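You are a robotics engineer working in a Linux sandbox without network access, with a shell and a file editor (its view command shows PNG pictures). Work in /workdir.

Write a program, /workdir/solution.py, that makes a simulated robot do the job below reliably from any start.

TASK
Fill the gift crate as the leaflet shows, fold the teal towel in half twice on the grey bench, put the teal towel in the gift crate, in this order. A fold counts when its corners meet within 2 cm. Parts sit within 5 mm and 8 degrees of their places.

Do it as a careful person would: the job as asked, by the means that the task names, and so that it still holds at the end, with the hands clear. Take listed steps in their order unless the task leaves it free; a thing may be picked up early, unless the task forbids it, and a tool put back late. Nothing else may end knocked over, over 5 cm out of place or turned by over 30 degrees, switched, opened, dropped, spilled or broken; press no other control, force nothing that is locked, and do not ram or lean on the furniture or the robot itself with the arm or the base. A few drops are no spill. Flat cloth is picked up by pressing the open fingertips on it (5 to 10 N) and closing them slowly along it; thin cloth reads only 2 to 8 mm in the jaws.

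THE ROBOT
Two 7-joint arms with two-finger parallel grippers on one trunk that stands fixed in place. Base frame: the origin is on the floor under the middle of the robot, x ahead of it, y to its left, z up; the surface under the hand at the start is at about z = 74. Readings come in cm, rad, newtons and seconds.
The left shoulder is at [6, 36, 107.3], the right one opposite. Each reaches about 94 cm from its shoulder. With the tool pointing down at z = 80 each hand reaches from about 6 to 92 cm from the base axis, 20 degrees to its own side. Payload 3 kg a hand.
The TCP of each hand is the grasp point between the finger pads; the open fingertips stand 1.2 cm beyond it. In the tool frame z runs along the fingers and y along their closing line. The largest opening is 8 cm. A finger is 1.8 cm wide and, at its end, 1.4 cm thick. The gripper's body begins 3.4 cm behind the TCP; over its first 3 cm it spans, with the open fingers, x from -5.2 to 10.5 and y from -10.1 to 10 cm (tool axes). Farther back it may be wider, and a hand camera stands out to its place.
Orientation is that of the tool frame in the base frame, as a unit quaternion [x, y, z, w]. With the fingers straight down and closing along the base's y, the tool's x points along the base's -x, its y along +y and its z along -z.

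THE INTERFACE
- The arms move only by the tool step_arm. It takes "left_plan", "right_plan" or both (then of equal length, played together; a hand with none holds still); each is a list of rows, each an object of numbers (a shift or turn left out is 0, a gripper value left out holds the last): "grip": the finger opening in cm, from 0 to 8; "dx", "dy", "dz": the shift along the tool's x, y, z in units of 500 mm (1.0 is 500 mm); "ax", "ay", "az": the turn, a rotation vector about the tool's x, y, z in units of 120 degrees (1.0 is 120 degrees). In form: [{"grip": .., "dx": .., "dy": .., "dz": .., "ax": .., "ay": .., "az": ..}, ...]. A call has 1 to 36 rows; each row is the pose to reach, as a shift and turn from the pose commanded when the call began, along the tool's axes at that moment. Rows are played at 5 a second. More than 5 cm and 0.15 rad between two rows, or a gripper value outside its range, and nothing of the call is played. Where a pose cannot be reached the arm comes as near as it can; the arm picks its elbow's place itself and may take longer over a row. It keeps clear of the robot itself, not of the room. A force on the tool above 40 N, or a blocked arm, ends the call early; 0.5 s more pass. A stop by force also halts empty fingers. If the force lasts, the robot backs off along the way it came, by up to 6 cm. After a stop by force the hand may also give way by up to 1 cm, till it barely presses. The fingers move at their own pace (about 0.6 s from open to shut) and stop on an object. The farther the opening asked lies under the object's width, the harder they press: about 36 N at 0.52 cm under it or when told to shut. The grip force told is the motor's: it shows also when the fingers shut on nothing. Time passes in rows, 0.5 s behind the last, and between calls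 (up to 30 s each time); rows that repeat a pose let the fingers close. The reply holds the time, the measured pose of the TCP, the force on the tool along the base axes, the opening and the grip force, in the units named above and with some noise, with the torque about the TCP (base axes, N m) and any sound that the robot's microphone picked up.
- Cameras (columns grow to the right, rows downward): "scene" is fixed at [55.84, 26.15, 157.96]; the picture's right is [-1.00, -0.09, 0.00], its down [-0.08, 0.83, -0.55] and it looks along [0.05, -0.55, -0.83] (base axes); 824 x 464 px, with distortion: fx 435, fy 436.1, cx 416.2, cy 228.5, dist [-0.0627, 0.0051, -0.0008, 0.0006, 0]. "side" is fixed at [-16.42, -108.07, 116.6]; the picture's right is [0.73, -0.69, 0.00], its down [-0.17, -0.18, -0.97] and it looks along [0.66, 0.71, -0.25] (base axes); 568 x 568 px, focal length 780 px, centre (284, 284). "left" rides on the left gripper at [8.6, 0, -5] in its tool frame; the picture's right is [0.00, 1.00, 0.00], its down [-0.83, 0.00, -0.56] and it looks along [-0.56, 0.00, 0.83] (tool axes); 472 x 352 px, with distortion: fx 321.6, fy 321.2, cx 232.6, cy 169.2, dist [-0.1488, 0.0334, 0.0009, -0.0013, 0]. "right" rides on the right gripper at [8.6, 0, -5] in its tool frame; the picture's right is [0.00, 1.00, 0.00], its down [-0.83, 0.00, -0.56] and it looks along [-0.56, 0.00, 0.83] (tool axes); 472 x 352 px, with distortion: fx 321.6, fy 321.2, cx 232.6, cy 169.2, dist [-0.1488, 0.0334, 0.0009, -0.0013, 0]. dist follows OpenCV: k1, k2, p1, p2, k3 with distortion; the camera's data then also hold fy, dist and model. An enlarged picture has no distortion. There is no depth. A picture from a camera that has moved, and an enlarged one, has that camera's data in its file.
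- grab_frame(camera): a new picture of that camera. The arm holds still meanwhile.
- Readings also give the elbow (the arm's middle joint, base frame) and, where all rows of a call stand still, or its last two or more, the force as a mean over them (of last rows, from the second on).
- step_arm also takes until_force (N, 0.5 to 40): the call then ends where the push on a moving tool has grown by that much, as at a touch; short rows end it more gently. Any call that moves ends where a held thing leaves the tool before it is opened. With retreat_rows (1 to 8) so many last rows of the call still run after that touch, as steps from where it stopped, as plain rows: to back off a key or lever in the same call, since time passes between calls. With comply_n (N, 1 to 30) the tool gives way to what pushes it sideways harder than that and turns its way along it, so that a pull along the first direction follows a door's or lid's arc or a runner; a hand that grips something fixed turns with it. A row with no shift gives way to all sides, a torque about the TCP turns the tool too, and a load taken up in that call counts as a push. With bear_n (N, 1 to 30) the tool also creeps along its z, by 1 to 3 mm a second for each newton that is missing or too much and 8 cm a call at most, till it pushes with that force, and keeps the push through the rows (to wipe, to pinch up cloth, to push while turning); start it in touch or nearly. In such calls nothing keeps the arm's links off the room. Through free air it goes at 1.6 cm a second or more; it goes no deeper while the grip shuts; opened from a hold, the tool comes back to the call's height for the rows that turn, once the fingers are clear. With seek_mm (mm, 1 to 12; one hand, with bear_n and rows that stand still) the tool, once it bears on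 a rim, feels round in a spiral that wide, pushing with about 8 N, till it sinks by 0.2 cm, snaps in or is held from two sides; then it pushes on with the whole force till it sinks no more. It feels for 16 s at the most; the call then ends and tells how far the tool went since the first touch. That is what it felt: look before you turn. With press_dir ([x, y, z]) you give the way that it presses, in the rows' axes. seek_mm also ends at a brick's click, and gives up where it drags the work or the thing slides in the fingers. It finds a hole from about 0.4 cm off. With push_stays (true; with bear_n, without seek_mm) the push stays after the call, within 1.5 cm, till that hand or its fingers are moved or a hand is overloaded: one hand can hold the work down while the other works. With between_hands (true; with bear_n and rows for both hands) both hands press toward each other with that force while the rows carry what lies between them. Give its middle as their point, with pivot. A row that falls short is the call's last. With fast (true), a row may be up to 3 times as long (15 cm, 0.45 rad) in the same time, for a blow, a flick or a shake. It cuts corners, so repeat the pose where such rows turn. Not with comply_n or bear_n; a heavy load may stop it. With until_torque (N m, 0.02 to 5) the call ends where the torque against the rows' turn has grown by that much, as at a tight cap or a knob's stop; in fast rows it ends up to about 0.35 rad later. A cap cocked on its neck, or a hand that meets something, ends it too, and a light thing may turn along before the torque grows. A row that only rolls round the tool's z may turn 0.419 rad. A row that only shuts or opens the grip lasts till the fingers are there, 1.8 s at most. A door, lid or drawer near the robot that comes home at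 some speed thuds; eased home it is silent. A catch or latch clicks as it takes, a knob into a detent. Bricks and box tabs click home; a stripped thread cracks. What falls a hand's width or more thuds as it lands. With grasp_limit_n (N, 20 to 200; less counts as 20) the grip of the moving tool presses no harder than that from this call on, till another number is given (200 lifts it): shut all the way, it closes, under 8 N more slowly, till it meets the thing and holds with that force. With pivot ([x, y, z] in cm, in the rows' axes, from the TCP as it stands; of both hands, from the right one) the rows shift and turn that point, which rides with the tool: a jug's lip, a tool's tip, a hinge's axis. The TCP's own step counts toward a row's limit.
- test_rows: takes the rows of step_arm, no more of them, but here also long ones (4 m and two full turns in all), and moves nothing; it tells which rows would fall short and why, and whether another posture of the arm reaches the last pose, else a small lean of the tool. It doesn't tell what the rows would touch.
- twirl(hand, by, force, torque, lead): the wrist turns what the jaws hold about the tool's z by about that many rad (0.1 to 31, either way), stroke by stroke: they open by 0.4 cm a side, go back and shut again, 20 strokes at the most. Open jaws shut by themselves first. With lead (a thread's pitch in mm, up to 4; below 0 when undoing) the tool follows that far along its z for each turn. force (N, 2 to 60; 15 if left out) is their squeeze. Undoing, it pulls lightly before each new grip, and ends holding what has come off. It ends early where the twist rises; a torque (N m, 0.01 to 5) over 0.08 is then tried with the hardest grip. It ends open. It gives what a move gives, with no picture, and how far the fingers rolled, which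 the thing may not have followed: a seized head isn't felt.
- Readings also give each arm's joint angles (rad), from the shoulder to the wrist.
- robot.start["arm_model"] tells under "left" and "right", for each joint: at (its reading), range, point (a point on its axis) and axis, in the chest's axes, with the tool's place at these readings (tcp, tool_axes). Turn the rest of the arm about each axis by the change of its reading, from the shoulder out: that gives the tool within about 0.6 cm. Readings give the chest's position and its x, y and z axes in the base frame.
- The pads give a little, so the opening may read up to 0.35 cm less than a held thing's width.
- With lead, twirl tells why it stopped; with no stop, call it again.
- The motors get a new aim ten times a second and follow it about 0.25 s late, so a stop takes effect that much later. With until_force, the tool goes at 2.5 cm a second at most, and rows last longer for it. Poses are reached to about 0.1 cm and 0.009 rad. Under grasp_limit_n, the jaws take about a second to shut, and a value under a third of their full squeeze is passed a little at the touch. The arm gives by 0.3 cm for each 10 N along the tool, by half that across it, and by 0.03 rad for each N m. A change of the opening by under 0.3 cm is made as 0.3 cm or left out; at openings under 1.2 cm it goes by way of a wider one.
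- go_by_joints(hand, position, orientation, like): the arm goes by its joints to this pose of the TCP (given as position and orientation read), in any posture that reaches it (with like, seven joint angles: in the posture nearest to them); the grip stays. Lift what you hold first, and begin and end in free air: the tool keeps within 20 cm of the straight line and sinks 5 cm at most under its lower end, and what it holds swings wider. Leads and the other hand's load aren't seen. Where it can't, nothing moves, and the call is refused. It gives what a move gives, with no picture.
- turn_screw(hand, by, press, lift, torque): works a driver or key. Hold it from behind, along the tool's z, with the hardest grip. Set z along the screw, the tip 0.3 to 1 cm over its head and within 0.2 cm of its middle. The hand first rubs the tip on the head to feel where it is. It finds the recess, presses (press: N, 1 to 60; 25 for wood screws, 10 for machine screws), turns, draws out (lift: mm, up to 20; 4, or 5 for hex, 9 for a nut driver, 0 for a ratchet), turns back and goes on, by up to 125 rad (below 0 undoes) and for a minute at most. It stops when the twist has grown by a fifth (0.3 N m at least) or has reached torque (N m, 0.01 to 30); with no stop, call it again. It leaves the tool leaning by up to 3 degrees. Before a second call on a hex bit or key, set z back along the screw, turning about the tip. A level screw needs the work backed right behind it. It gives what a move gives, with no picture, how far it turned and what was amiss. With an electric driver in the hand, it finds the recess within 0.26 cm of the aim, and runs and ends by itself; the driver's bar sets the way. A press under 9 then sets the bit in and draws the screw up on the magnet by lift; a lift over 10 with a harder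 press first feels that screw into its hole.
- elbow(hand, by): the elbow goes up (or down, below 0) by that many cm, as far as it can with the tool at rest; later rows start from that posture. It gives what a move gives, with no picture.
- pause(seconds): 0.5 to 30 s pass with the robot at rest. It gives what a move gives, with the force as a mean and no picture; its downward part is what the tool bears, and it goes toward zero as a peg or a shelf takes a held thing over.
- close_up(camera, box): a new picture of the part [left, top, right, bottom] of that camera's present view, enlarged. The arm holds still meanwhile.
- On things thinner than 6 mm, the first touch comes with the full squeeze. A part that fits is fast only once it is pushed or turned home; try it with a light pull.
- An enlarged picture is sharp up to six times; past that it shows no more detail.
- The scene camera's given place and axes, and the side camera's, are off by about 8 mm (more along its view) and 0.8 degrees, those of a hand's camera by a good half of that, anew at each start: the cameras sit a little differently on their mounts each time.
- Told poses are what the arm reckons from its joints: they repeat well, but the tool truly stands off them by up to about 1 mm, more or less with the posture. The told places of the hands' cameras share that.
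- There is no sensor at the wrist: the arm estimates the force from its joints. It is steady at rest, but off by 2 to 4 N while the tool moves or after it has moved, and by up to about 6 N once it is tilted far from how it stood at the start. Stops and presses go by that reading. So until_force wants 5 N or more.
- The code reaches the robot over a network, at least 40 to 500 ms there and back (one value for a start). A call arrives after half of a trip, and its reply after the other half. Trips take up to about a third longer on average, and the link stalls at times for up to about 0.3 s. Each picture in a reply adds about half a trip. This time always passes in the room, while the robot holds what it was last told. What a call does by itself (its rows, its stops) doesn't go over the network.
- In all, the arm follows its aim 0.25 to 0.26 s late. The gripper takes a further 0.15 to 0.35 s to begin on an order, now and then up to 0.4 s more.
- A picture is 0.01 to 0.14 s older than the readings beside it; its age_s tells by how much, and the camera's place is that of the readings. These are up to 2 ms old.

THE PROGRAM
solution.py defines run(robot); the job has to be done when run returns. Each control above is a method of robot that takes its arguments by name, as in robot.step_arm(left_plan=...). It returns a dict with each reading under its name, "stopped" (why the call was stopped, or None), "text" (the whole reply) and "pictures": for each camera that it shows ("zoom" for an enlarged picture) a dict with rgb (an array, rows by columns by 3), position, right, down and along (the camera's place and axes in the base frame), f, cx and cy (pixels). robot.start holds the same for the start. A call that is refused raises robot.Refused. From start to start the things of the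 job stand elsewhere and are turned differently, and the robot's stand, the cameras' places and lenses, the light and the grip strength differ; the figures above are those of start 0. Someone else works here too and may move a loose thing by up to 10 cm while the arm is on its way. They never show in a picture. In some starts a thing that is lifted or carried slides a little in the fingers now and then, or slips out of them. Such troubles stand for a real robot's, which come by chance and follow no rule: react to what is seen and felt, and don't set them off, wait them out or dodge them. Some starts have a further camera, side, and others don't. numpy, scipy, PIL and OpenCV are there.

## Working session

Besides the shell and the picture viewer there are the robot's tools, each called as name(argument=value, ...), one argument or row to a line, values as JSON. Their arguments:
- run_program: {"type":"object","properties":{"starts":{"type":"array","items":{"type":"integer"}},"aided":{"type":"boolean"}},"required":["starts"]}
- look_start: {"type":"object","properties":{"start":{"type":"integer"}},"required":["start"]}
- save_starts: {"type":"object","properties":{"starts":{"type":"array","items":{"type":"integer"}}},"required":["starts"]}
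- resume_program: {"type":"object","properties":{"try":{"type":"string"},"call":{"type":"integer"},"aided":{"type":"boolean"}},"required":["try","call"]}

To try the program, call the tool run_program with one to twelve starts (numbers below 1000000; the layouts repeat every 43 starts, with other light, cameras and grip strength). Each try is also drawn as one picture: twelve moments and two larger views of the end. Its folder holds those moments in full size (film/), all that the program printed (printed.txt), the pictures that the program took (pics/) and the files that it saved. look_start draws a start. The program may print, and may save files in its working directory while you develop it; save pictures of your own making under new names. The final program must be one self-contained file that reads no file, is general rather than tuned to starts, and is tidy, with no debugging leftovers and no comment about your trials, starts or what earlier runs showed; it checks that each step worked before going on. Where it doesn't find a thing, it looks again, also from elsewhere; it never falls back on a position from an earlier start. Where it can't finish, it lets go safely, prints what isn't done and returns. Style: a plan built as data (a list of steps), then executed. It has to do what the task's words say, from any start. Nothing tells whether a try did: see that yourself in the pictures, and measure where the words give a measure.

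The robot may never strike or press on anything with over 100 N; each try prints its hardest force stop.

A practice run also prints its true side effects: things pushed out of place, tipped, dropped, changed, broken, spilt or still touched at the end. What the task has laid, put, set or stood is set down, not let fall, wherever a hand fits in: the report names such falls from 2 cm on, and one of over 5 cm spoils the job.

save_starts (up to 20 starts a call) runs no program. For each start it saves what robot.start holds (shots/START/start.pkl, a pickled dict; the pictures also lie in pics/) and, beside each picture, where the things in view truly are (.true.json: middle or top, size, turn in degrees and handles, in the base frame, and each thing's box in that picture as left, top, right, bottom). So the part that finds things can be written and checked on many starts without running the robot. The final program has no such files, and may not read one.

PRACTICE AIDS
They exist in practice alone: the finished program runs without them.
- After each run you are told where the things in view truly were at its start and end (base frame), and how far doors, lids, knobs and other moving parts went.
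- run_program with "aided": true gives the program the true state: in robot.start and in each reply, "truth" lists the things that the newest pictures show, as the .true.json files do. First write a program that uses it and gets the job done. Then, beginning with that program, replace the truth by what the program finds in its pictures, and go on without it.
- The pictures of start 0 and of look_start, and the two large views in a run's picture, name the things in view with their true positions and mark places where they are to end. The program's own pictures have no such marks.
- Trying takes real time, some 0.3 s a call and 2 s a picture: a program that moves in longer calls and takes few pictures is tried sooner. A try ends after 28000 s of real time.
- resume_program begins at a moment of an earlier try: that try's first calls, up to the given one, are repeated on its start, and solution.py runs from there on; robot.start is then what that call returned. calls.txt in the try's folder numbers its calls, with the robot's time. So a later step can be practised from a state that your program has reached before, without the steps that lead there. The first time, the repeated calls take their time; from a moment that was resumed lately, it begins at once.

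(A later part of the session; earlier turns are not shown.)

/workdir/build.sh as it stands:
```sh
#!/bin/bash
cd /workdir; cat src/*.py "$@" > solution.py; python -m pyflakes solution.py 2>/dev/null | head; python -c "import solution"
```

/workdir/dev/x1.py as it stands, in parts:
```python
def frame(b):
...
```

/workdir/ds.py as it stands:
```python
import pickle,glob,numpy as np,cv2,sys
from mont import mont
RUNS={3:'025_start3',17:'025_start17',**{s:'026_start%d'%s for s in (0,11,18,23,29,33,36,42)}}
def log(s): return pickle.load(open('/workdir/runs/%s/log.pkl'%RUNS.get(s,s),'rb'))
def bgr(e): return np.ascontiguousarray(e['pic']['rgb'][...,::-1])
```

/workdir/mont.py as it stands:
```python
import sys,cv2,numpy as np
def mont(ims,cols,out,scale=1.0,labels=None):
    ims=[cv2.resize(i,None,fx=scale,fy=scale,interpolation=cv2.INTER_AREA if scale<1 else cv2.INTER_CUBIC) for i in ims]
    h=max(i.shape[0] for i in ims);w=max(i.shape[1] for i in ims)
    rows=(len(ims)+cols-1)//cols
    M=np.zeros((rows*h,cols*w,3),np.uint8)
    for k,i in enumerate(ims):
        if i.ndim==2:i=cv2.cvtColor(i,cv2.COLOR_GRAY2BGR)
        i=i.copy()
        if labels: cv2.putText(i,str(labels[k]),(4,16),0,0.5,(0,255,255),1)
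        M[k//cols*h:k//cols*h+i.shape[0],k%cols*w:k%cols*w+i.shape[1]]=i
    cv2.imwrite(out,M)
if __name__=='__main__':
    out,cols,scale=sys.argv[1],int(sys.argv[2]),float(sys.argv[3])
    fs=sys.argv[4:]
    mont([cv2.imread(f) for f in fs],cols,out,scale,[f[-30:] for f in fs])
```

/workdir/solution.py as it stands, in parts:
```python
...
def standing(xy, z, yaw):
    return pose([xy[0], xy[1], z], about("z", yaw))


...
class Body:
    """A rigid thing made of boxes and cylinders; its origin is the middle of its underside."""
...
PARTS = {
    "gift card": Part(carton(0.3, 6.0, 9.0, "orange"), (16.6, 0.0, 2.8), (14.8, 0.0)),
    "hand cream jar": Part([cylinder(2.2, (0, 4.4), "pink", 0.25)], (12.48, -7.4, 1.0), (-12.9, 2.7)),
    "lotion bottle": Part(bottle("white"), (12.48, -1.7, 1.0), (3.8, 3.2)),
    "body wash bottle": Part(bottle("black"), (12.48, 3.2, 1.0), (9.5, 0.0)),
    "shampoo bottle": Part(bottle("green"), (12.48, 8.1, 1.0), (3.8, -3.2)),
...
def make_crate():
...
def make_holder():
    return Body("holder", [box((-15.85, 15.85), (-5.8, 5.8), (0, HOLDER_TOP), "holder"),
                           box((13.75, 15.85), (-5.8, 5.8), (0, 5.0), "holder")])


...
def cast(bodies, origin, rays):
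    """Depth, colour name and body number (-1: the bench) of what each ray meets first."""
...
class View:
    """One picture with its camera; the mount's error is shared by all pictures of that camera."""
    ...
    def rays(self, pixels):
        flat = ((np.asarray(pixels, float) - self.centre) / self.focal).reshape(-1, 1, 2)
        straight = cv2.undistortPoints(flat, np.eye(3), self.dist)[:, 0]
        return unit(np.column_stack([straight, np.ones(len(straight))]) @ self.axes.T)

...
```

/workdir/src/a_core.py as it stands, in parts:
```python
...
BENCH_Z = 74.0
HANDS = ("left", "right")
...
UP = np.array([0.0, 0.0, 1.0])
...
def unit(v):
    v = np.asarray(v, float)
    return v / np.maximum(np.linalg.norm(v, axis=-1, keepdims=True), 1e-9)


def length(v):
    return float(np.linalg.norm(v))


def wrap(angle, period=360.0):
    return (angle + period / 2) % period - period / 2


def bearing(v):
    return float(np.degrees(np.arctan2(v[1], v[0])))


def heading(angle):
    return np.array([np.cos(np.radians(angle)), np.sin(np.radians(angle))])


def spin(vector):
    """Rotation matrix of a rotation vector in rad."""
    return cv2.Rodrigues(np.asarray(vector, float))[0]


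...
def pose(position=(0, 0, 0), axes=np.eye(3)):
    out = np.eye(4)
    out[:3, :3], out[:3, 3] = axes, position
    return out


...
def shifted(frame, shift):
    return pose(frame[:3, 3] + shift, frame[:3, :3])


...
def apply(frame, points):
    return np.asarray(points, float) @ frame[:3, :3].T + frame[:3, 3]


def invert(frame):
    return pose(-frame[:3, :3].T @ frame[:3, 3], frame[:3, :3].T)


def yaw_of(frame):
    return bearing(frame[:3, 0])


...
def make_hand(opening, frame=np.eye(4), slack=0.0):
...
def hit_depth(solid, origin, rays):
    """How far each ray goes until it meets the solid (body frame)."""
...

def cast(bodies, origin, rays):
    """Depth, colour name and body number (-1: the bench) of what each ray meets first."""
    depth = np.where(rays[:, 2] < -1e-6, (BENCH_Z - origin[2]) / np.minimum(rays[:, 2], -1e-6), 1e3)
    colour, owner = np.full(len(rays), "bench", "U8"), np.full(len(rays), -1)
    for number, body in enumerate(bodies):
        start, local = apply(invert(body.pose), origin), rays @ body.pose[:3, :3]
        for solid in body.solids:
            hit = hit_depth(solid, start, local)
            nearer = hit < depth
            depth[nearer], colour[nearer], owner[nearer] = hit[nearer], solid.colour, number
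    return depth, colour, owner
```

View /workdir/v/a.png

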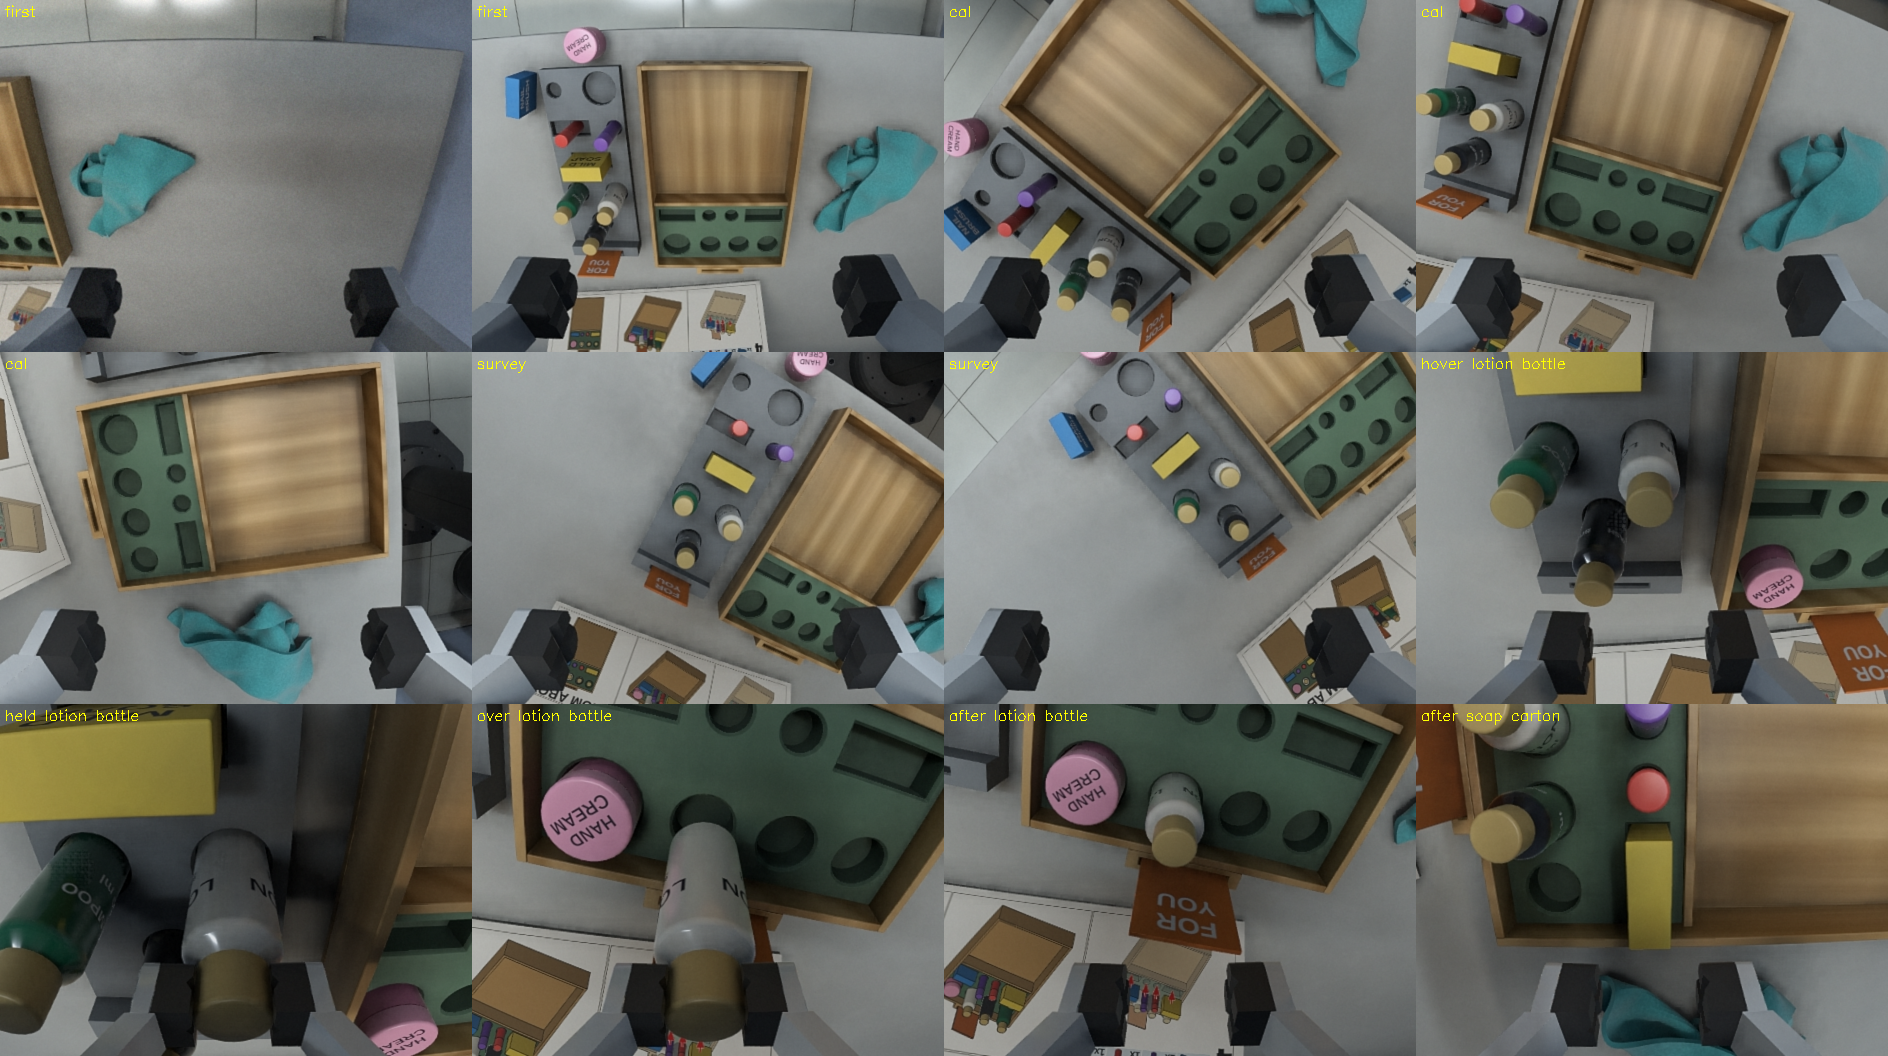

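```bash
cd /workdir && ./build.sh && cat >> ds.py <<'E'
import importlib,solution as S
from solution import *
NAMES={'gift card':'gift card','hand cream jar':'hand cream jar','lotion bottle':'small lotion bottle','body wash bottle':'small body wash bottle','shampoo bottle':'small shampoo bottle','nail brush carton':'nail brush carton','scent roller':'scent roller','lip balm':'lip balm','soap carton':'guest soap carton','gift crate':'gift crate','holder':'toiletries holder'}
def true_bodies(T):
    out={}
    for b in [*[Body(n,p.solids) for n,p in PARTS.items()],make_crate(),make_holder()]:
        t=T.get(NAMES[b.name])
        if t and t['tilt']<3: b.pose=standing(t['centre'],t['foot_top_z'][0],t['yaw']+90); out[b.name]=b
    return out
E
cat > col.py <<'E'
from ds import *
from collections import defaultdict
rows=[]
for s in RUNS:
    L=log(s); wb={}
    for e in L:
        if e['cam']=='scene' or e['tag'].startswith(('overz','lost')): continue
        v=View(e['pic'],np.zeros(6),e['tool'],e['w']); B=true_bodies(e['T'])
        h,w=v.rgb.shape[:2]; g=np.stack(np.meshgrid(np.arange(1,w,3),np.arange(1,h,3)),-1); r=v.rays(g.reshape(-1,2))
        d,c,o=cast(list(B.values())+v.fingers,v.position,r); c=c.reshape(g.shape[:2]); px=v.rgb[1::3,1::3]+4
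        f=np.dstack([np.log(px[...,0]/px[...,1]),np.log(px[...,2]/px[...,1]),np.log(px.mean(2))])
        if e['cam'] not in wb:
            m=(c=='bench')&(np.abs(f[...,:2]).max(2)<0.2); wb[e['cam']]=np.median(f[m],0); print(s,e['cam'],wb[e['cam']].round(2),end='; ')
        f=f-wb[e['cam']]
        for k in np.unique(c):
            m=cv2.erode((c==k).astype(np.uint8),np.ones((3,3) if e['tag'] in('first','cal','survey','cal2') else (7,7)))>0
            if m.sum()>3:
                x=f[m]; x=x[np.random.choice(len(x),min(60,len(x)),replace=False)]; rows+= [(k,s,e['tag'].split()[0],*y) for y in x]
pickle.dump(rows,open('v/col.pkl','wb'))
print()
for k in sorted({r[0] for r in rows}):
    x=np.array([r[3:] for r in rows if r[0]==k]); print(k,len(x),np.percentile(x,[10,50,90],axis=0).T.round(2).tolist())
im=np.full((900,900,3),255,np.uint8)
for r in rows[::3]:
    k=r[0]; rng=np.random.RandomState(sum(map(ord,k))); col={'orange':(0,120,255),'pink':(200,120,255),'white':(200,200,200),'black':(0,0,0),'green':(0,200,0),'blue':(255,0,0),'purple':(200,0,150),'red':(0,0,255),'yellow':(0,220,220),'cap':(0,130,130),'wood':(40,70,130),'insert':(60,100,0),'holder':(100,100,100)}.get(k)
    if col: cv2.circle(im,(int(400+r[3]*280),int(450-r[4]*280)),1,col,-1)
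cv2.imwrite('v/a.png',im)
E
python col.py
```

```text
3 left [-0.04  0.06  4.8 ]; 3 right [-0.    0.01  4.93]; 17 left [-0.06  0.04  4.76]; 17 right [-0.05  0.03  4.83]; 0 left [-0.06  0.06  4.97]; 0 right [ 0.03 -0.02  5.05]; 11 left [-0.01 -0.02  4.84]; 11 right [-0.03 -0.01  5.01]; 18 left [-0.07  0.03  4.73]; 18 right [-0.06  0.02  5.02]; 23 left [-0.04  0.04  4.94]; 23 right [0.   0.02 5.32]; 29 left [-0.03  0.03  4.84]; 29 right [-0.02  0.03  5.03]; 33 left [ 0.04 -0.01  5.04]; 33 right [ 0.01 -0.01  5.1 ]; 36 left [-0.04  0.04  4.8 ]; 36 right [ 0.01 -0.01  5.09]; 42 left [-0.    0.01  4.69]; 42 right [ 0.04 -0.03  4.98]; 
bench 27240 [[-0.03, 0.01, 0.04], [-0.04, -0.0, 0.03], [-0.75, -0.11, 0.14]]
black 9641 [[-0.29, -0.06, 0.06], [-0.22, -0.03, 0.1], [-2.23, -1.62, -1.04]]
blue 9405 [[-0.7, -0.56, -0.28], [0.24, 0.36, 0.44], [-1.34, -0.56, -0.06]]
cap 15073 [[0.08, 0.13, 0.16], [-0.4, -0.35, -0.25], [-1.08, -0.56, -0.0]]
green 8130 [[-0.9, -0.5, -0.14], [-0.37, -0.22, -0.05], [-1.83, -1.33, -0.88]]
hand 27240 [[-0.08, -0.01, 0.08], [-0.08, 0.03, 0.12], [-1.77, -0.65, -0.0]]
holder 20991 [[-0.05, -0.02, 0.02], [-0.0, 0.04, 0.08], [-1.29, -0.55, -0.15]]
insert 18850 [[-0.25, -0.2, -0.15], [-0.2, -0.16, -0.13], [-1.59, -0.88, -0.44]]
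orange 9597 [[0.19, 0.56, 0.61], [-0.72, -0.6, -0.08], [-1.24, -0.9, -0.39]]
pink 12660 [[0.23, 0.33, 0.39], [0.12, 0.16, 0.23], [-0.93, -0.17, 0.28]]
purple 7174 [[0.16, 0.32, 0.45], [0.38, 0.63, 0.82], [-1.44, -0.93, -0.23]]
red 5862 [[0.61, 0.86, 1.01], [-0.2, -0.03, 0.03], [-1.46, -0.97, -0.33]]
white 9319 [[-0.06, -0.0, 0.05], [-0.08, -0.02, 0.02], [-1.04, -0.52, -0.12]]
wood 24431 [[0.17, 0.21, 0.29], [-0.47, -0.34, -0.25], [-1.23, -0.58, -0.07]]
yellow 12611 [[0.09, 0.12, 0.17], [-0.82, -0.72, -0.58], [-1.13, -0.45, 0.1]]
```

View /workdir/v/a.png

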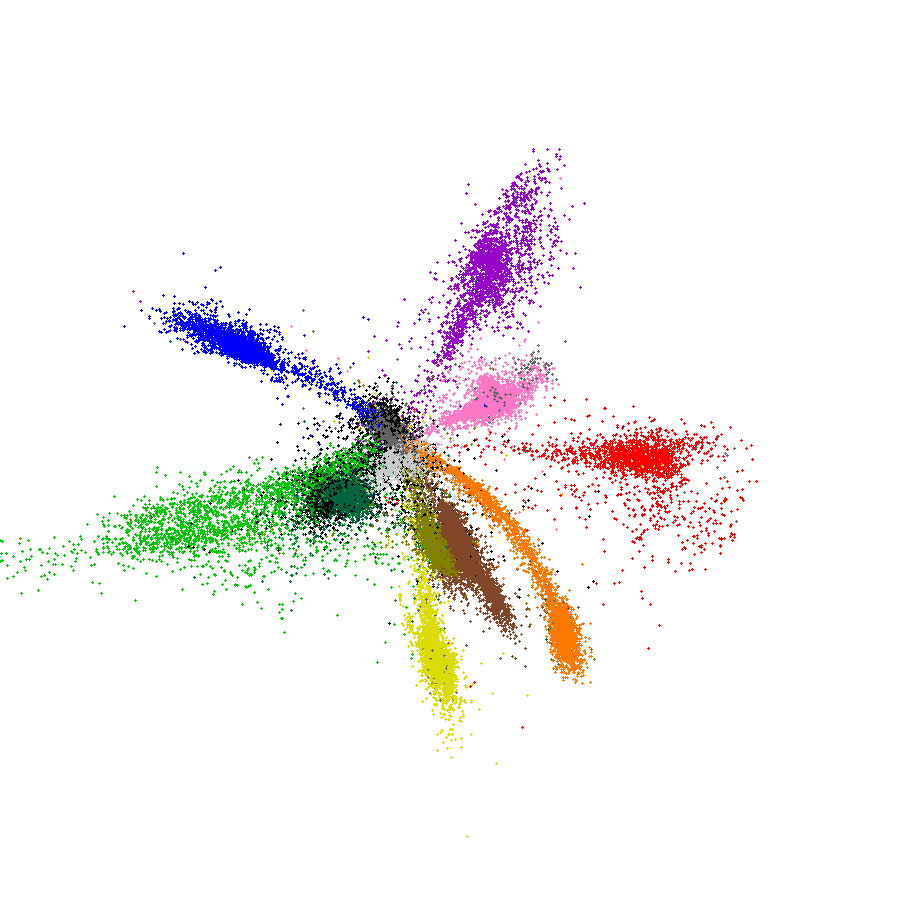

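```bash
cd /workdir && python - <<'E'
import re
s=open('src/a_core.py').read()
old=s[s.index('def cast('):]
new='''def cast(bodies, origin, rays):
    """Depth, colour name and body number (-1: the bench) of what each ray meets first."""
    depth = np.where(rays[:, 2] < -1e-6, (BENCH_Z - origin[2]) / np.minimum(rays[:, 2], -1e-6), 1e3)
    colour, owner = np.full(len(rays), "bench", "U8"), np.full(len(rays), -1)
    for number, body in enumerate(bodies):
        start, local = apply(invert(body.pose), origin), rays @ body.pose[:3, :3]
        for solid in body.solids:
            way = solid.centre - start
            near = np.flatnonzero((local @ way) ** 2 > way @ way - solid.half @ solid.half)
            if len(near):
                hit = hit_depth(solid, start, local[near])
                first = hit < depth[near]
                near = near[first]
                depth[near], colour[near], owner[near] = hit[first], solid.colour, number
    return depth, colour, owner


'''
open('src/a_core.py','w').write(s.replace(old,new))
E
cat > src/b_sight.py <<'E'
# ---------------------------------------------------------------- pictures

# A colour is a streak in (log R/G, log B/G), its scatter, and a range of log brightness over the bench's.
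PALETTE = {
    "blue": ((-0.33, 0.24), (-0.85, 0.5), 0.07, -3.0, 1.0),
    "purple": ((0.17, 0.33), (0.55, 0.95), 0.075, -3.0, 1.0),
    "pink": ((0.22, 0.1), (0.5, 0.24), 0.04, -2.0, 1.0),
    "red": ((0.55, -0.02), (1.2, -0.12), 0.09, -3.0, 1.0),
    "orange": ((0.44, -0.37), (0.63, -0.8), 0.045, -3.0, 1.0),
    "yellow": ((0.08, -0.57), (0.19, -0.92), 0.04, -2.0, 1.0),
    "green": ((-0.38, -0.16), (-1.3, -0.45), 0.06, -3.0, 0.0),
    "teal": ((-0.45, 0.02), (-1.1, 0.03), 0.05, -2.0, 1.0),
    "cap": ((0.08, -0.25), (0.16, -0.43), 0.022, -1.6, 1.0),
    "wood": ((0.16, -0.21), (0.38, -0.62), 0.026, -2.0, 1.0),
    "insert": ((-0.15, -0.13), (-0.27, -0.2), 0.028, -2.5, 0.0),
    "white": ((0.0, 0.01), (0.0, -0.05), 0.035, -1.0, 1.0),
    "black": ((0.0, 0.04), (-0.2, -0.15), 0.06, -4.0, -1.35),
    "holder": ((-0.02, 0.02), (-0.02, 0.06), 0.03, -2.0, -0.45),
    "bench": ((0.0, 0.01), (0.0, -0.01), 0.03, -0.7, 0.25),
    "hand": ((0.0, 0.0), (-0.03, 0.1), 0.05, -4.0, 1.0),
}
PALETTE["pocket"] = PALETTE["insert"]
MOUNT_ERROR = np.array([0.5, 0.5, 0.5, 0.009, 0.009, 0.009])
THIN = 3                                    # region maps take every third pixel


def tint_of(rgb):
    logs = np.log(rgb + 4)
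    return np.stack([logs[..., 0] - logs[..., 1], logs[..., 2] - logs[..., 1], np.log(rgb.mean(-1) + 4)], -1)


def likeness(tint, colour):
    """How well the tints fit the colour, from 0 to 1."""
    start, end, scatter, dark, light = PALETTE[colour]
    streak, chroma, level = np.subtract(end, start), tint[..., :2] - start, tint[..., 2]
    chroma = chroma - np.clip(chroma @ streak / (streak @ streak), 0, 1)[..., None] * streak
    miss = (chroma ** 2).sum(-1) / scatter ** 2 + ((level - np.clip(level, dark, light)) / 0.1) ** 2
    return 1 / (1 + (miss / 4) ** 3)


def likeness_each(tint, colours):
    out = np.zeros(tint.shape[:-1])
    for colour in np.unique(colours):
        out[colours == colour] = likeness(tint[colours == colour], colour)
    return out


class Camera:
    """What is learnt of a hand's camera: how it sits on its mount, and the tint of the grey bench."""

    def __init__(self):
        self.mount, self.grey, self.calibrated = np.zeros(6), None, False


class View:
    """One picture of a hand's camera."""

    def __init__(self, picture, camera, tool, opening):
        self.picture, self.camera, self.tool = picture, camera, tool
        self.fingers = make_hand(opening, tool, slack=0.25)
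        self.rgb = cv2.GaussianBlur(picture["rgb"].astype(np.float32), (0, 0), 0.7)
        self.size = np.array(self.rgb.shape[1::-1])
        self.focal = np.array([picture["f"], picture.get("fy", picture["f"])])
        self.centre = np.array([picture["cx"], picture["cy"]])
        self.dist = np.array(picture.get("dist", np.zeros(5)), float)
        self.grid = np.stack(np.meshgrid(*(np.arange(1, n, THIN) for n in self.size)), -1)
        tint = tint_of(cv2.blur(self.rgb, (2, 2))[1::THIN, 1::THIN])
        if camera.grey is None:
            neutral = (np.abs(tint[..., :2]).max(-1) < 0.15) & (tint[..., 2] > np.median(tint[..., 2]) - 0.3)
            camera.grey = np.median(tint[neutral], axis=0)
        self.tint = tint - camera.grey

    @property
    def position(self):
        return self.picture["position"] + self.tool[:3, :3] @ self.camera.mount[:3]

    @property
    def axes(self):
        told = np.column_stack([self.picture[key] for key in ("right", "down", "along")])
        return spin(self.tool[:3, :3] @ self.camera.mount[3:]) @ told

    def project(self, points):
        local = (np.asarray(points, float) - self.position) @ self.axes
        x, y = np.moveaxis(local[..., :2] / np.maximum(local[..., 2:], 1e-3), -1, 0)
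        k1, k2, p1, p2, k3 = self.dist
        r = np.minimum(x * x + y * y, 2.0)
        radial = 1 + r * (k1 + r * (k2 + r * k3))
        bent = np.stack([x * radial + 2 * p1 * x * y + p2 * (r + 2 * x * x),
                         y * radial + 2 * p2 * x * y + p1 * (r + 2 * y * y)], -1)
        return bent * self.focal + self.centre

    def rays(self, pixels):
        flat = ((np.asarray(pixels, float) - self.centre) / self.focal).reshape(-1, 1, 2)
        straight = cv2.undistortPoints(flat, np.eye(3), self.dist)[:, 0]
        return unit(np.column_stack([straight, np.ones(len(straight))]) @ self.axes.T)

    def on_level(self, pixels, z):
        rays = self.rays(pixels)
        return self.position + rays * ((z - self.position[2]) / np.minimum(rays[:, 2], -1e-3))[:, None]

    def holds(self, pixels, border=2.0):
        return ((pixels > border) & (pixels < self.size - 1 - border)).all(-1)

    def colours_at(self, pixels):
        where = np.clip(pixels, -5, 5000).astype(np.float32)
        return cv2.remap(self.rgb, where, None, cv2.INTER_LINEAR, borderMode=cv2.BORDER_REPLICATE)

    def cast(self, bodies, rays):
        return cast([*bodies, self.fingers], self.position, rays)


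# ---------------------------------------------------------------- fitting shapes to edges

def edge_points(solid, eye):
    """Points on the solid's rims and outlines, with their directions and the two faces that meet there."""
    step = max(0.2, length(eye - solid.centre) / 70)
    points, directions, faces = [], [], []

    def line(middle, axis, face, other_face):
        half = solid.half[axis] - 0.2
        for s in np.linspace(-half, half, int(2 * half / step) + 1) if half > 0 else ():
            points.append(middle + np.eye(3)[axis] * s)
            directions.append(np.eye(3)[axis])
            faces.append((face, other_face))

    ends = (-1, 1) if solid.half[2] else (1,)
    if solid.round:
        radius, way = solid.half[0], eye - solid.centre
        for end, angle in product(ends, np.linspace(0, 360, int(6.3 * radius / step) + 8, endpoint=False)):
            out = np.append(heading(angle), 0)
            points.append(out * radius + UP * end * solid.half[2])
            directions.append(np.cross(UP, out))
            faces.append((out, UP * end))
        for side in (-1, 1) if length(way[:2]) > 1.1 * radius else ():
            out = np.append(heading(bearing(way) + side * np.degrees(np.arccos(radius / length(way[:2])))), 0)
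            line(out * radius, 2, out, np.zeros(3))
    else:
        for (axis, a, b), side, end in product(((0, 1, 2), (1, 0, 2), (2, 0, 1)), (-1, 1), ends):
            face, other_face = np.eye(3)[a] * side, np.eye(3)[b] * end
            line((face + other_face) * solid.half, axis, face, other_face)
    return np.array(points) + solid.centre, np.array(directions), np.array(faces)


def visible_edges(view, body, others):
    """Where the body's colours border on something else: points, outward normals and both colours."""
    eye, solids = apply(invert(body.pose), view.position), body.solids + body.hollows
    sets = [edge_points(solid, eye) for solid in solids]
    points, directions, faces = (np.concatenate(column) for column in zip(*sets))
    source = np.repeat(np.arange(len(solids)), [len(found[0]) for found in sets])
    normals = unit(np.cross(directions, points - eye))
    facing = np.einsum("nfk,nk->nf", faces, normals)
    normals *= np.where(facing.sum(1) < 0, -1, 1)[:, None]
    rounding = np.array([s.bevel for s in solids])[source] * (np.abs(facing).sum(1) - 1)
    own = np.array([s.colour for s in solids])[source]
    points, normals = apply(body.pose, points), normals @ body.pose[:3, :3].T
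    keep = view.holds(view.project(points), 4)
    points, normals, rounding, own = points[keep], normals[keep], rounding[keep], own[keep]
    distance = np.linalg.norm(points - view.position, axis=1)
    rays = [unit(points + normals * (distance * pixels / view.focal[0])[:, None] - view.position)
            for pixels in (-0.5, 0.5, 4.0)]
    depth, colour, owner = (found.reshape(3, -1) for found in view.cast([body, *others], np.vstack(rays)))
    clear = (owner[0] == 0) & (depth[0] > distance - 0.6) & (depth[1:] > distance - 0.8).all(0)
    border = (colour[0] == own) & (colour[1] != own) & (colour[2] != own)
    keep = clear & (border | (own == "pocket") & (colour == "insert").all(0))
    return (points - normals * rounding[:, None])[keep], normals[keep], own[keep], colour[1][keep]


def match_edges(view, body, others, reach):
    """Looks up to reach cm across each expected edge: points, pixels per cm, misses in pixels, weights."""
    points, normals, own, beyond = visible_edges(view, body, others)
    if not len(points):
        return points, points, np.zeros(0), np.zeros(0)
    pixels = view.project(points)
    slopes = np.stack([view.project(points + axis * 0.01) - pixels for axis in np.eye(3)], -1) / 0.01
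    across = unit(np.linalg.solve(slopes @ slopes.transpose(0, 2, 1), slopes @ normals[..., None])[..., 0])
    slopes = np.einsum("np,npk->nk", across, slopes)
    span = int(np.clip(reach * np.median(np.linalg.norm(slopes, axis=1)), 3, 40))
    steps = np.arange(-span - 3, span + 4)
    rgb = view.colours_at(pixels[:, None] + across[:, None] * steps[:, None])
    mine = likeness_each(tint_of(rgb) - view.camera.grey, own)
    middle = {name: np.r_[np.mean(entry[:2], 0), np.clip(-0.5, *entry[3:])] for name, entry in PALETTE.items()}
    distinct = 1 - likeness_each(np.array([middle[name] for name in beyond]), own)
    contrast = np.linalg.norm(rgb[:, 4:-2] - rgb[:, 2:-4], axis=-1)
    peak = np.pad((contrast[:, 1:-1] >= contrast[:, :-2]) & (contrast[:, 1:-1] > contrast[:, 2:]), ((0, 0), (1, 1)))
    strength = np.tanh(contrast / (rgb[:, :-6] + rgb[:, 6:] + 20).mean(-1) * 5)
    inside = np.maximum(mine[:, :-6], mine[:, 1:-5])
    outside = np.minimum(mine[:, 6:], mine[:, 5:-1]) * distinct[:, None]
    score = peak * strength * (0.05 + inside) * (1.05 - outside)
    best = (score * np.exp(-0.7 * (steps[3:-3] / span) ** 2)).argmax(1).clip(1, 2 * span - 1)
    rows = np.arange(len(best))
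    before, at, after = (contrast[rows, best + k] for k in (-1, 0, 1))
    misses = best - span + np.clip((after - before) / np.maximum(2 * (2 * at - before - after), 1e-6), -0.5, 0.5)
    return points, slopes, misses, np.minimum(score[rows, best], 1)


def freedom(frame, slide=3.0, lift=0.001, lean=0.0001, turn=0.3):
    """How far a pose may be off, as a 6 x 6 matrix of weights; the frame's z is the lift's and turn's axis."""
    axes = np.kron(np.eye(2), frame[:3, :3])
    return axes @ np.diag(np.array([slide, slide, lift, lean, lean, turn]) ** -2.0) @ axes.T


def align(body, views, others, weights, reaches=(0.8, 0.4, 0.2), camera=None, pivot=None):
    """Moves the body, and the camera on its mount if one is given, until the edges agree.

    Returns the share of the expected edges that were found in place.
    """
    size, start = 12 if camera else 6, body.pose
    pivot = body.middle if pivot is None else pivot
    prior, moved, share = np.zeros((size, size)), np.zeros(size), 0.0
    prior[:6, :6] = weights
    if camera:
        prior[6:, 6:], moved[6:] = np.diag(MOUNT_ERROR ** -2.0), camera.mount
    for reach in reaches:
        rows, misses, trust, scales = [], [], [], []
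        for view in views:
            points, slopes, miss, weight = match_edges(view, body, others, reach)
            row = [slopes, np.cross(points - pivot - moved[:3], slopes)]
            if camera:
                axes = view.tool[:3, :3] * (view.camera is camera)
                row += [-slopes @ axes, -np.cross(points - view.position, slopes) @ axes]
            rows.append(np.hstack(row))
            misses.append(miss)
            trust.append(weight)
            scales.append(np.linalg.norm(slopes, axis=1))
        rows, misses, trust, scales = (np.concatenate(column) for column in (rows, misses, trust, scales))
        if len(rows) < 8:
            return 0.0
        step, noise = np.zeros(size), 0.6 + 0.02 * scales
        for width in np.geomspace(reach, 0.04, 6):
            left = (misses - rows @ step) / (noise + width * scales)
            weight = trust / (1 + left ** 2) ** 2 / (3 * noise) ** 2
            step = np.linalg.solve(prior + rows.T @ (rows * weight[:, None]),
                                   rows.T @ (misses * weight) - prior @ moved)
        moved += step
        body.pose = pose(pivot + moved[:3], spin(moved[3:6])) @ pose(-pivot) @ start
        if camera:
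            camera.mount = moved[6:].copy()
        share = float(np.mean((trust > 0.15) & (np.abs(misses - rows @ step) < 1.0 + 0.07 * scales)))
    return share


E
./build.sh; cat >> ds.py <<'E'
def views(L):
    cams={h:Camera() for h in HANDS}
    for e in L:
        if e['cam'] in HANDS: e['view']=View(e['pic'],cams[e['cam']],e['tool'],e['w'])
    return cams
def draw(v,bodies,match=0,sc=2,others=None):
    im=cv2.resize(np.ascontiguousarray(v.picture['rgb'][...,::-1]),None,fx=sc,fy=sc,interpolation=cv2.INTER_CUBIC)
    for b in bodies:
        O=[o for o in (others or bodies) if o.name!=b.name]
        if match:
            P,sl,mi,w=match_edges(v,b,O,match)
            if not len(P): continue
            Q=v.project(P+sl*(mi/(sl**2).sum(1))[:,None])
            for q,ww in zip(Q,w): cv2.circle(im,tuple(np.round(((q+.5)*sc-.5)*8).astype(int)),8,(0,255,0) if ww>.15 else (0,0,255),-1,cv2.LINE_AA,3)
        else: P=visible_edges(v,b,O)[0]
        for q in v.project(P): cv2.circle(im,tuple(np.round(((q+.5)*sc-.5)*8).astype(int)),7,(255,255,0),-1,cv2.LINE_AA,3)
    return im
E
cat > t_cal.py <<'E'
from ds import *
import time
np.set_printoptions(suppress=True,precision=2,linewidth=150)
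ims=[]
for s in RUNS:
    L=log(s); cams=views(L); E=[e for e in L if e['tag']=='cal']; h=E[0]['cam']; B=true_bodies(E[-1]['T']); c=B['gift crate']; t=c.pose.copy()
    V=[e['view'] for e in L if e['cam']==h and e['tag'] in('first','cal','survey')]
    c.pose=shifted(c.pose,[.7,-.7,0]); t0=time.time()
    q=align(c,V,[],freedom(c.pose),(2,1,.5,.25,.25),cams[h])
    print(s,h,'%.2f'%q,c.pose[:3,3]-t[:3,3],'%.1f'%wrap(yaw_of(c.pose)-yaw_of(t)),cams[h].mount*[1,1,1,57.3,57.3,57.3],'%.1fs'%(time.time()-t0))
    errs=[]
    for e in L:
        if e['tag'].startswith('hover') and e['cam']==h:
            B=true_bodies(e['T']); n=e['tag'][6:]; b=B[n]; t=b.pose.copy(); b.pose=shifted(t,[.3,-.3,0]); q=align(b,[e['view']],[o for o in B.values() if o is not b],freedom(t))
            errs.append('%s %.2f %s'%(n[:4],q,(b.pose[:2,3]-t[:2,3])))
    print('   ',' '.join(errs))
    if s==11: ims=[draw(L[i]['view'],list(true_bodies(L[i]['T']).values()),.3) for i in (4,6,18,22)]
mont(ims,2,'v/a.png')
E
python t_cal.py
```

```text
3 right 0.96 [0.04 0.13 0.  ] -0.3 [ 0.13 -0.17 -0.08 -0.02  0.22  0.3 ] 0.7s
    gift 1.00 [0.08 0.19] hand 1.00 [0.15 0.12] loti 0.91 [0.1  0.17] body 0.78 [0.12 0.17] sham 0.83 [0.14 0.17] nail 1.00 [0.13 0.05] scen 1.00 [0.09 0.17] lip  0.99 [0.07 0.11] soap 1.00 [-0.03  0.15]
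17 right 0.94 [ 0.14 -0.04  0.  ] 0.4 [-0.24 -0.11 -0.09  0.06  0.5  -0.36] 0.6s
    gift 1.00 [0.17 0.02] hand 0.89 [ 0.23 -0.  ] loti 0.91 [0.16 0.03] body 0.77 [0.17 0.09] sham 0.56 [0.14 0.02] nail 1.00 [ 0.14 -0.01] scen 0.98 [0.19 0.02] lip  1.00 [0.18 0.01] soap 1.00 [0.04 0.01]
0 right 0.96 [-0.06 -0.22 -0.  ] -0.4 [ 0.28  0.18  0.11  0.08  0.52 -0.15] 1.1s
    gift 1.00 [-0.06 -0.15] hand 0.98 [ 0.01 -0.07] loti 0.95 [-0.09 -0.21] body 0.77 [-0.08 -0.21] sham 0.82 [-0.08 -0.06] nail 1.00 [-0.02 -0.13] scen 1.00 [-0.05 -0.11] lip  1.00 [-0.02 -0.06] soap 1.00 [-0.08 -0.09]
11 right 0.96 [ 0.1  -0.12  0.  ] -0.4 [-0.91  0.14  0.13 -0.01 -0.15  0.67] 1.1s
    gift 1.00 [ 0.2  -0.04] hand 0.99 [ 0.14 -0.05] loti 0.92 [ 0.13 -0.05] body 0.81 [ 0.13 -0.03] sham 0.84 [ 0.13 -0.04] nail 0.99 [ 0.17 -0.05] scen 1.00 [ 0.13 -0.03] lip  1.00 [ 0.19 -0.03] soap 1.00 [-0.01  0.06]
18 right 0.92 [ 0.03 -0.    0.  ] 0.1 [-0.17  0.22 -0.42 -0.08 -0.11  0.01] 0.7s
    gift 1.00 [0.13 0.1 ] hand 0.98 [0.22 0.1 ] loti 0.91 [0.1  0.14] body 0.67 [0.1  0.11] sham 0.87 [0.14 0.11] nail 0.99 [0.12 0.05] scen 1.00 [0.2  0.12] lip  1.00 [0.13 0.08] soap 1.00 [0.05 0.13]
23 right 0.96 [ 0.09  0.1  -0.  ] -0.4 [ 0.22  0.71 -0.53 -0.09 -0.02  0.36] 1.0s
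    gift 1.00 [0.12 0.12] hand 0.88 [0.11 0.1 ] loti 0.93 [0.07 0.1 ] body 0.79 [0.05 0.1 ] sham 0.86 [0.09 0.11] nail 1.00 [0.11 0.12] scen 1.00 [0.1  0.09] lip  1.00 [0.1  0.09] soap 1.00 [0.1  0.11]
29 right 0.96 [ 0.12 -0.01  0.  ] -0.1 [ 0.51  0.35  0.2   0.2  -0.34  0.04] 1.0s
    gift 1.00 [0.13 0.05] hand 1.00 [0.14 0.13] loti 0.95 [0.1  0.05] body 0.69 [ 0.07 -0.07] sham 0.84 [0.11 0.02] nail 1.00 [0.01 0.01] scen 1.00 [0.08 0.07] lip  0.99 [0.12 0.14] soap 1.00 [0.06 0.04]
33 left 0.95 [ 0.16 -0.03 -0.  ] 0.1 [ 0.07 -0.09 -0.48  0.48  0.34 -0.34] 0.6s
    gift 1.00 [-0.07  0.11] hand 1.00 [0.3  0.06] loti 0.86 [ 0.24 -0.08] body 0.82 [ 0.24 -0.05] sham 0.74 [ 0.25 -0.03] nail 0.97 [ 0.17 -0.07] scen 1.00 [ 0.37 -0.12] lip  1.00 [ 0.26 -0.12] soap 1.00 [ 0.2  -0.15]
36 right 0.95 [-0.09  0.    0.  ] 0.1 [-0.2  -0.11 -0.46  0.02 -0.16  0.52] 0.6s
    gift 1.00 [-0.03  0.03] hand 0.98 [0.06 0.04] loti 0.95 [-0.03  0.04] body 0.87 [-0.03  0.03] sham 0.85 [-0.01  0.04] nail 0.98 [-0.    0.06] scen 1.00 [0.01 0.06] lip  1.00 [0.01 0.07] soap 1.00 [-0.17  0.07]
42 right 0.96 [-0.07  0.03  0.  ] -0.1 [-0.01  0.3   0.04  0.67  0.07  0.43] 0.6s
    gift 1.00 [-0.03  0.02] hand 1.00 [0.04 0.02] loti 0.94 [-0.03  0.03] body 0.83 [-0.01  0.02] sham 0.80 [-0.03  0.01] nail 1.00 [-0.03 -0.13] scen 1.00 [-0.01  0.02] lip  1.00 [-0.03  0.02] soap 1.00 [-0.12  0.01]
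```

View /workdir/v/a.png

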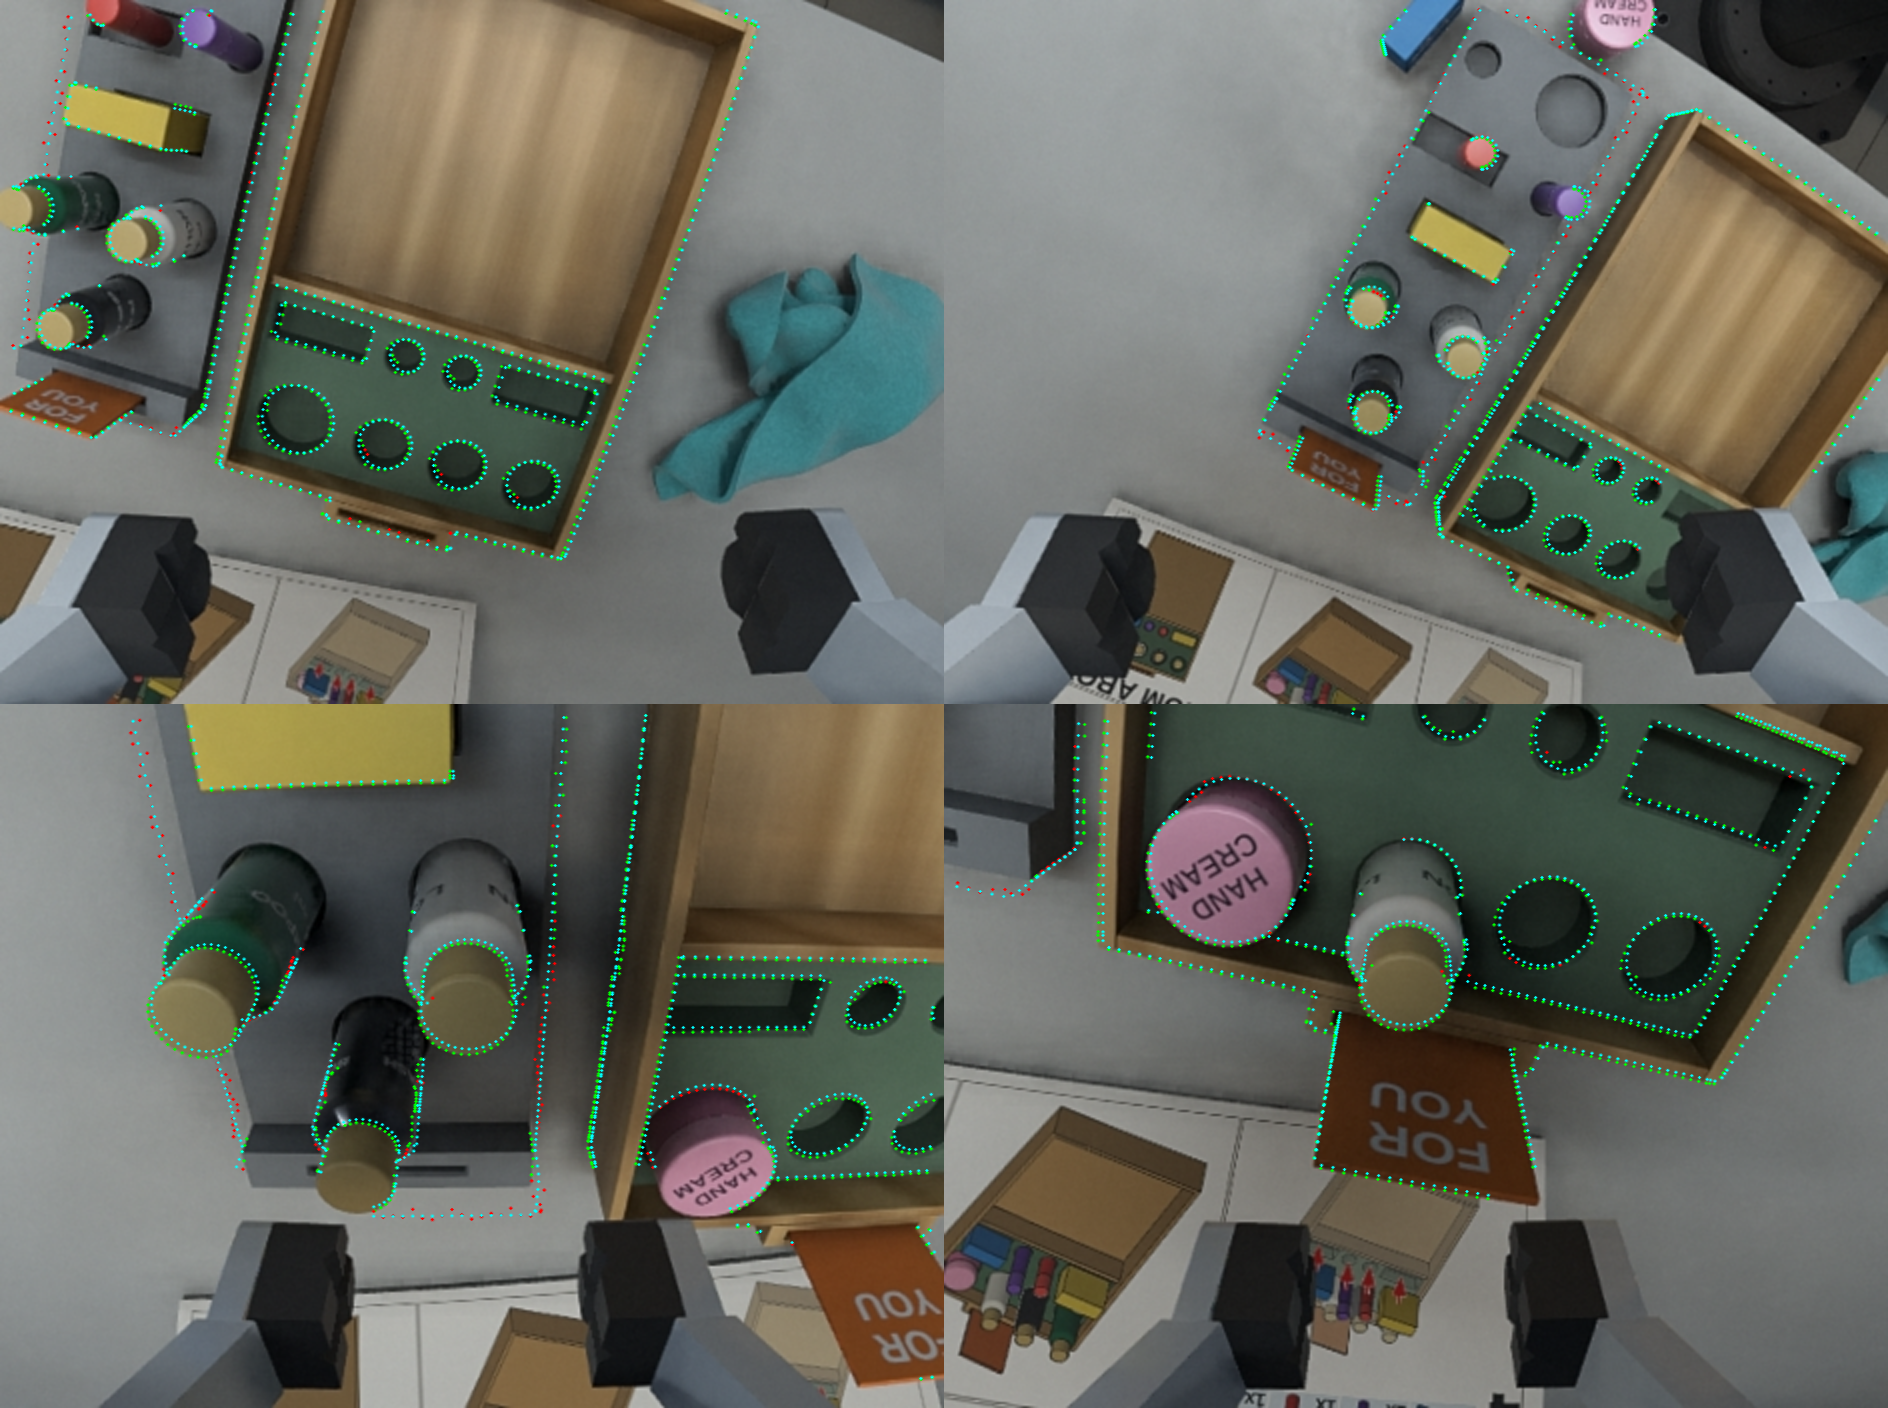

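```bash
cd /workdir && python - <<'E'
s=open('src/b_sight.py').read()
s=s.replace('''    clear = (owner[0] == 0) & (depth[0] > distance - 0.6) & (depth[1:] > distance - 0.8).all(0)
''','''    clear = (owner[0] == 0) & (depth[1:] > distance - 0.8).all(0)
''')
open('src/b_sight.py','w').write(s)
E
./build.sh; cat > t_h.py <<'E'
from ds import *
ims=[]
for s,idx in ((11,(6,7,18,38,43)),(36,(6,7,8,13,38))):
    L=log(s); cams=views(L); h='right'; B=true_bodies(L[5]['T']); c=B['gift crate']
    V=[e['view'] for e in L if e['cam']==h and e['tag'] in('first','cal','survey')]
    align(c,V,[],freedom(c.pose),(2,1,.5,.25,.25),cams[h])
    H=B['holder'].pose
    X,Y=np.meshgrid(np.arange(-19,19,.05),np.arange(-8,8,.05))
    for i in idx:
        v=L[i]['view']; P=apply(H,np.dstack([X,Y,X*0+3.4])); u=v.project(P); im=v.colours_at(u)[...,::-1]; im[~v.holds(u)]=0
        im=np.clip(im*1.4,0,255).astype(np.uint8).copy()
        for x in range(-18,19,2): cv2.line(im,(int((x+19)*20),0),(int((x+19)*20),8),(0,255,255)); cv2.putText(im,str(x),(int((x+19)*20)-8,20),0,.35,(0,255,255))
        for y in range(-7,8): 
            for x0 in (0,380,750): cv2.line(im,(x0,int((y+8)*20)),(x0+8,int((y+8)*20)),(0,255,255))
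        ims.append(im)
mont(ims,2,'v/a.png')
ims=[]
for i in (4,18,19,39):
    v=L[i]['view']; g=np.stack(np.meshgrid(np.arange(472),np.arange(352)),-1); r=v.rays(g.reshape(-1,2)); m=(cast([make_hand(L[i]['w'],v.tool,1e-6)],v.position,r)[2]==0).reshape(352,472).astype(np.uint8)
    im=bgr(L[i]).copy(); cv2.drawContours(im,cv2.findContours(m,cv2.RETR_LIST,cv2.CHAIN_APPROX_NONE)[0],-1,(0,255,255),1); ims.append(im[220:])
mont(ims,2,'v/b.png',2)
E
python t_h.py
```

```text
(no output)
```

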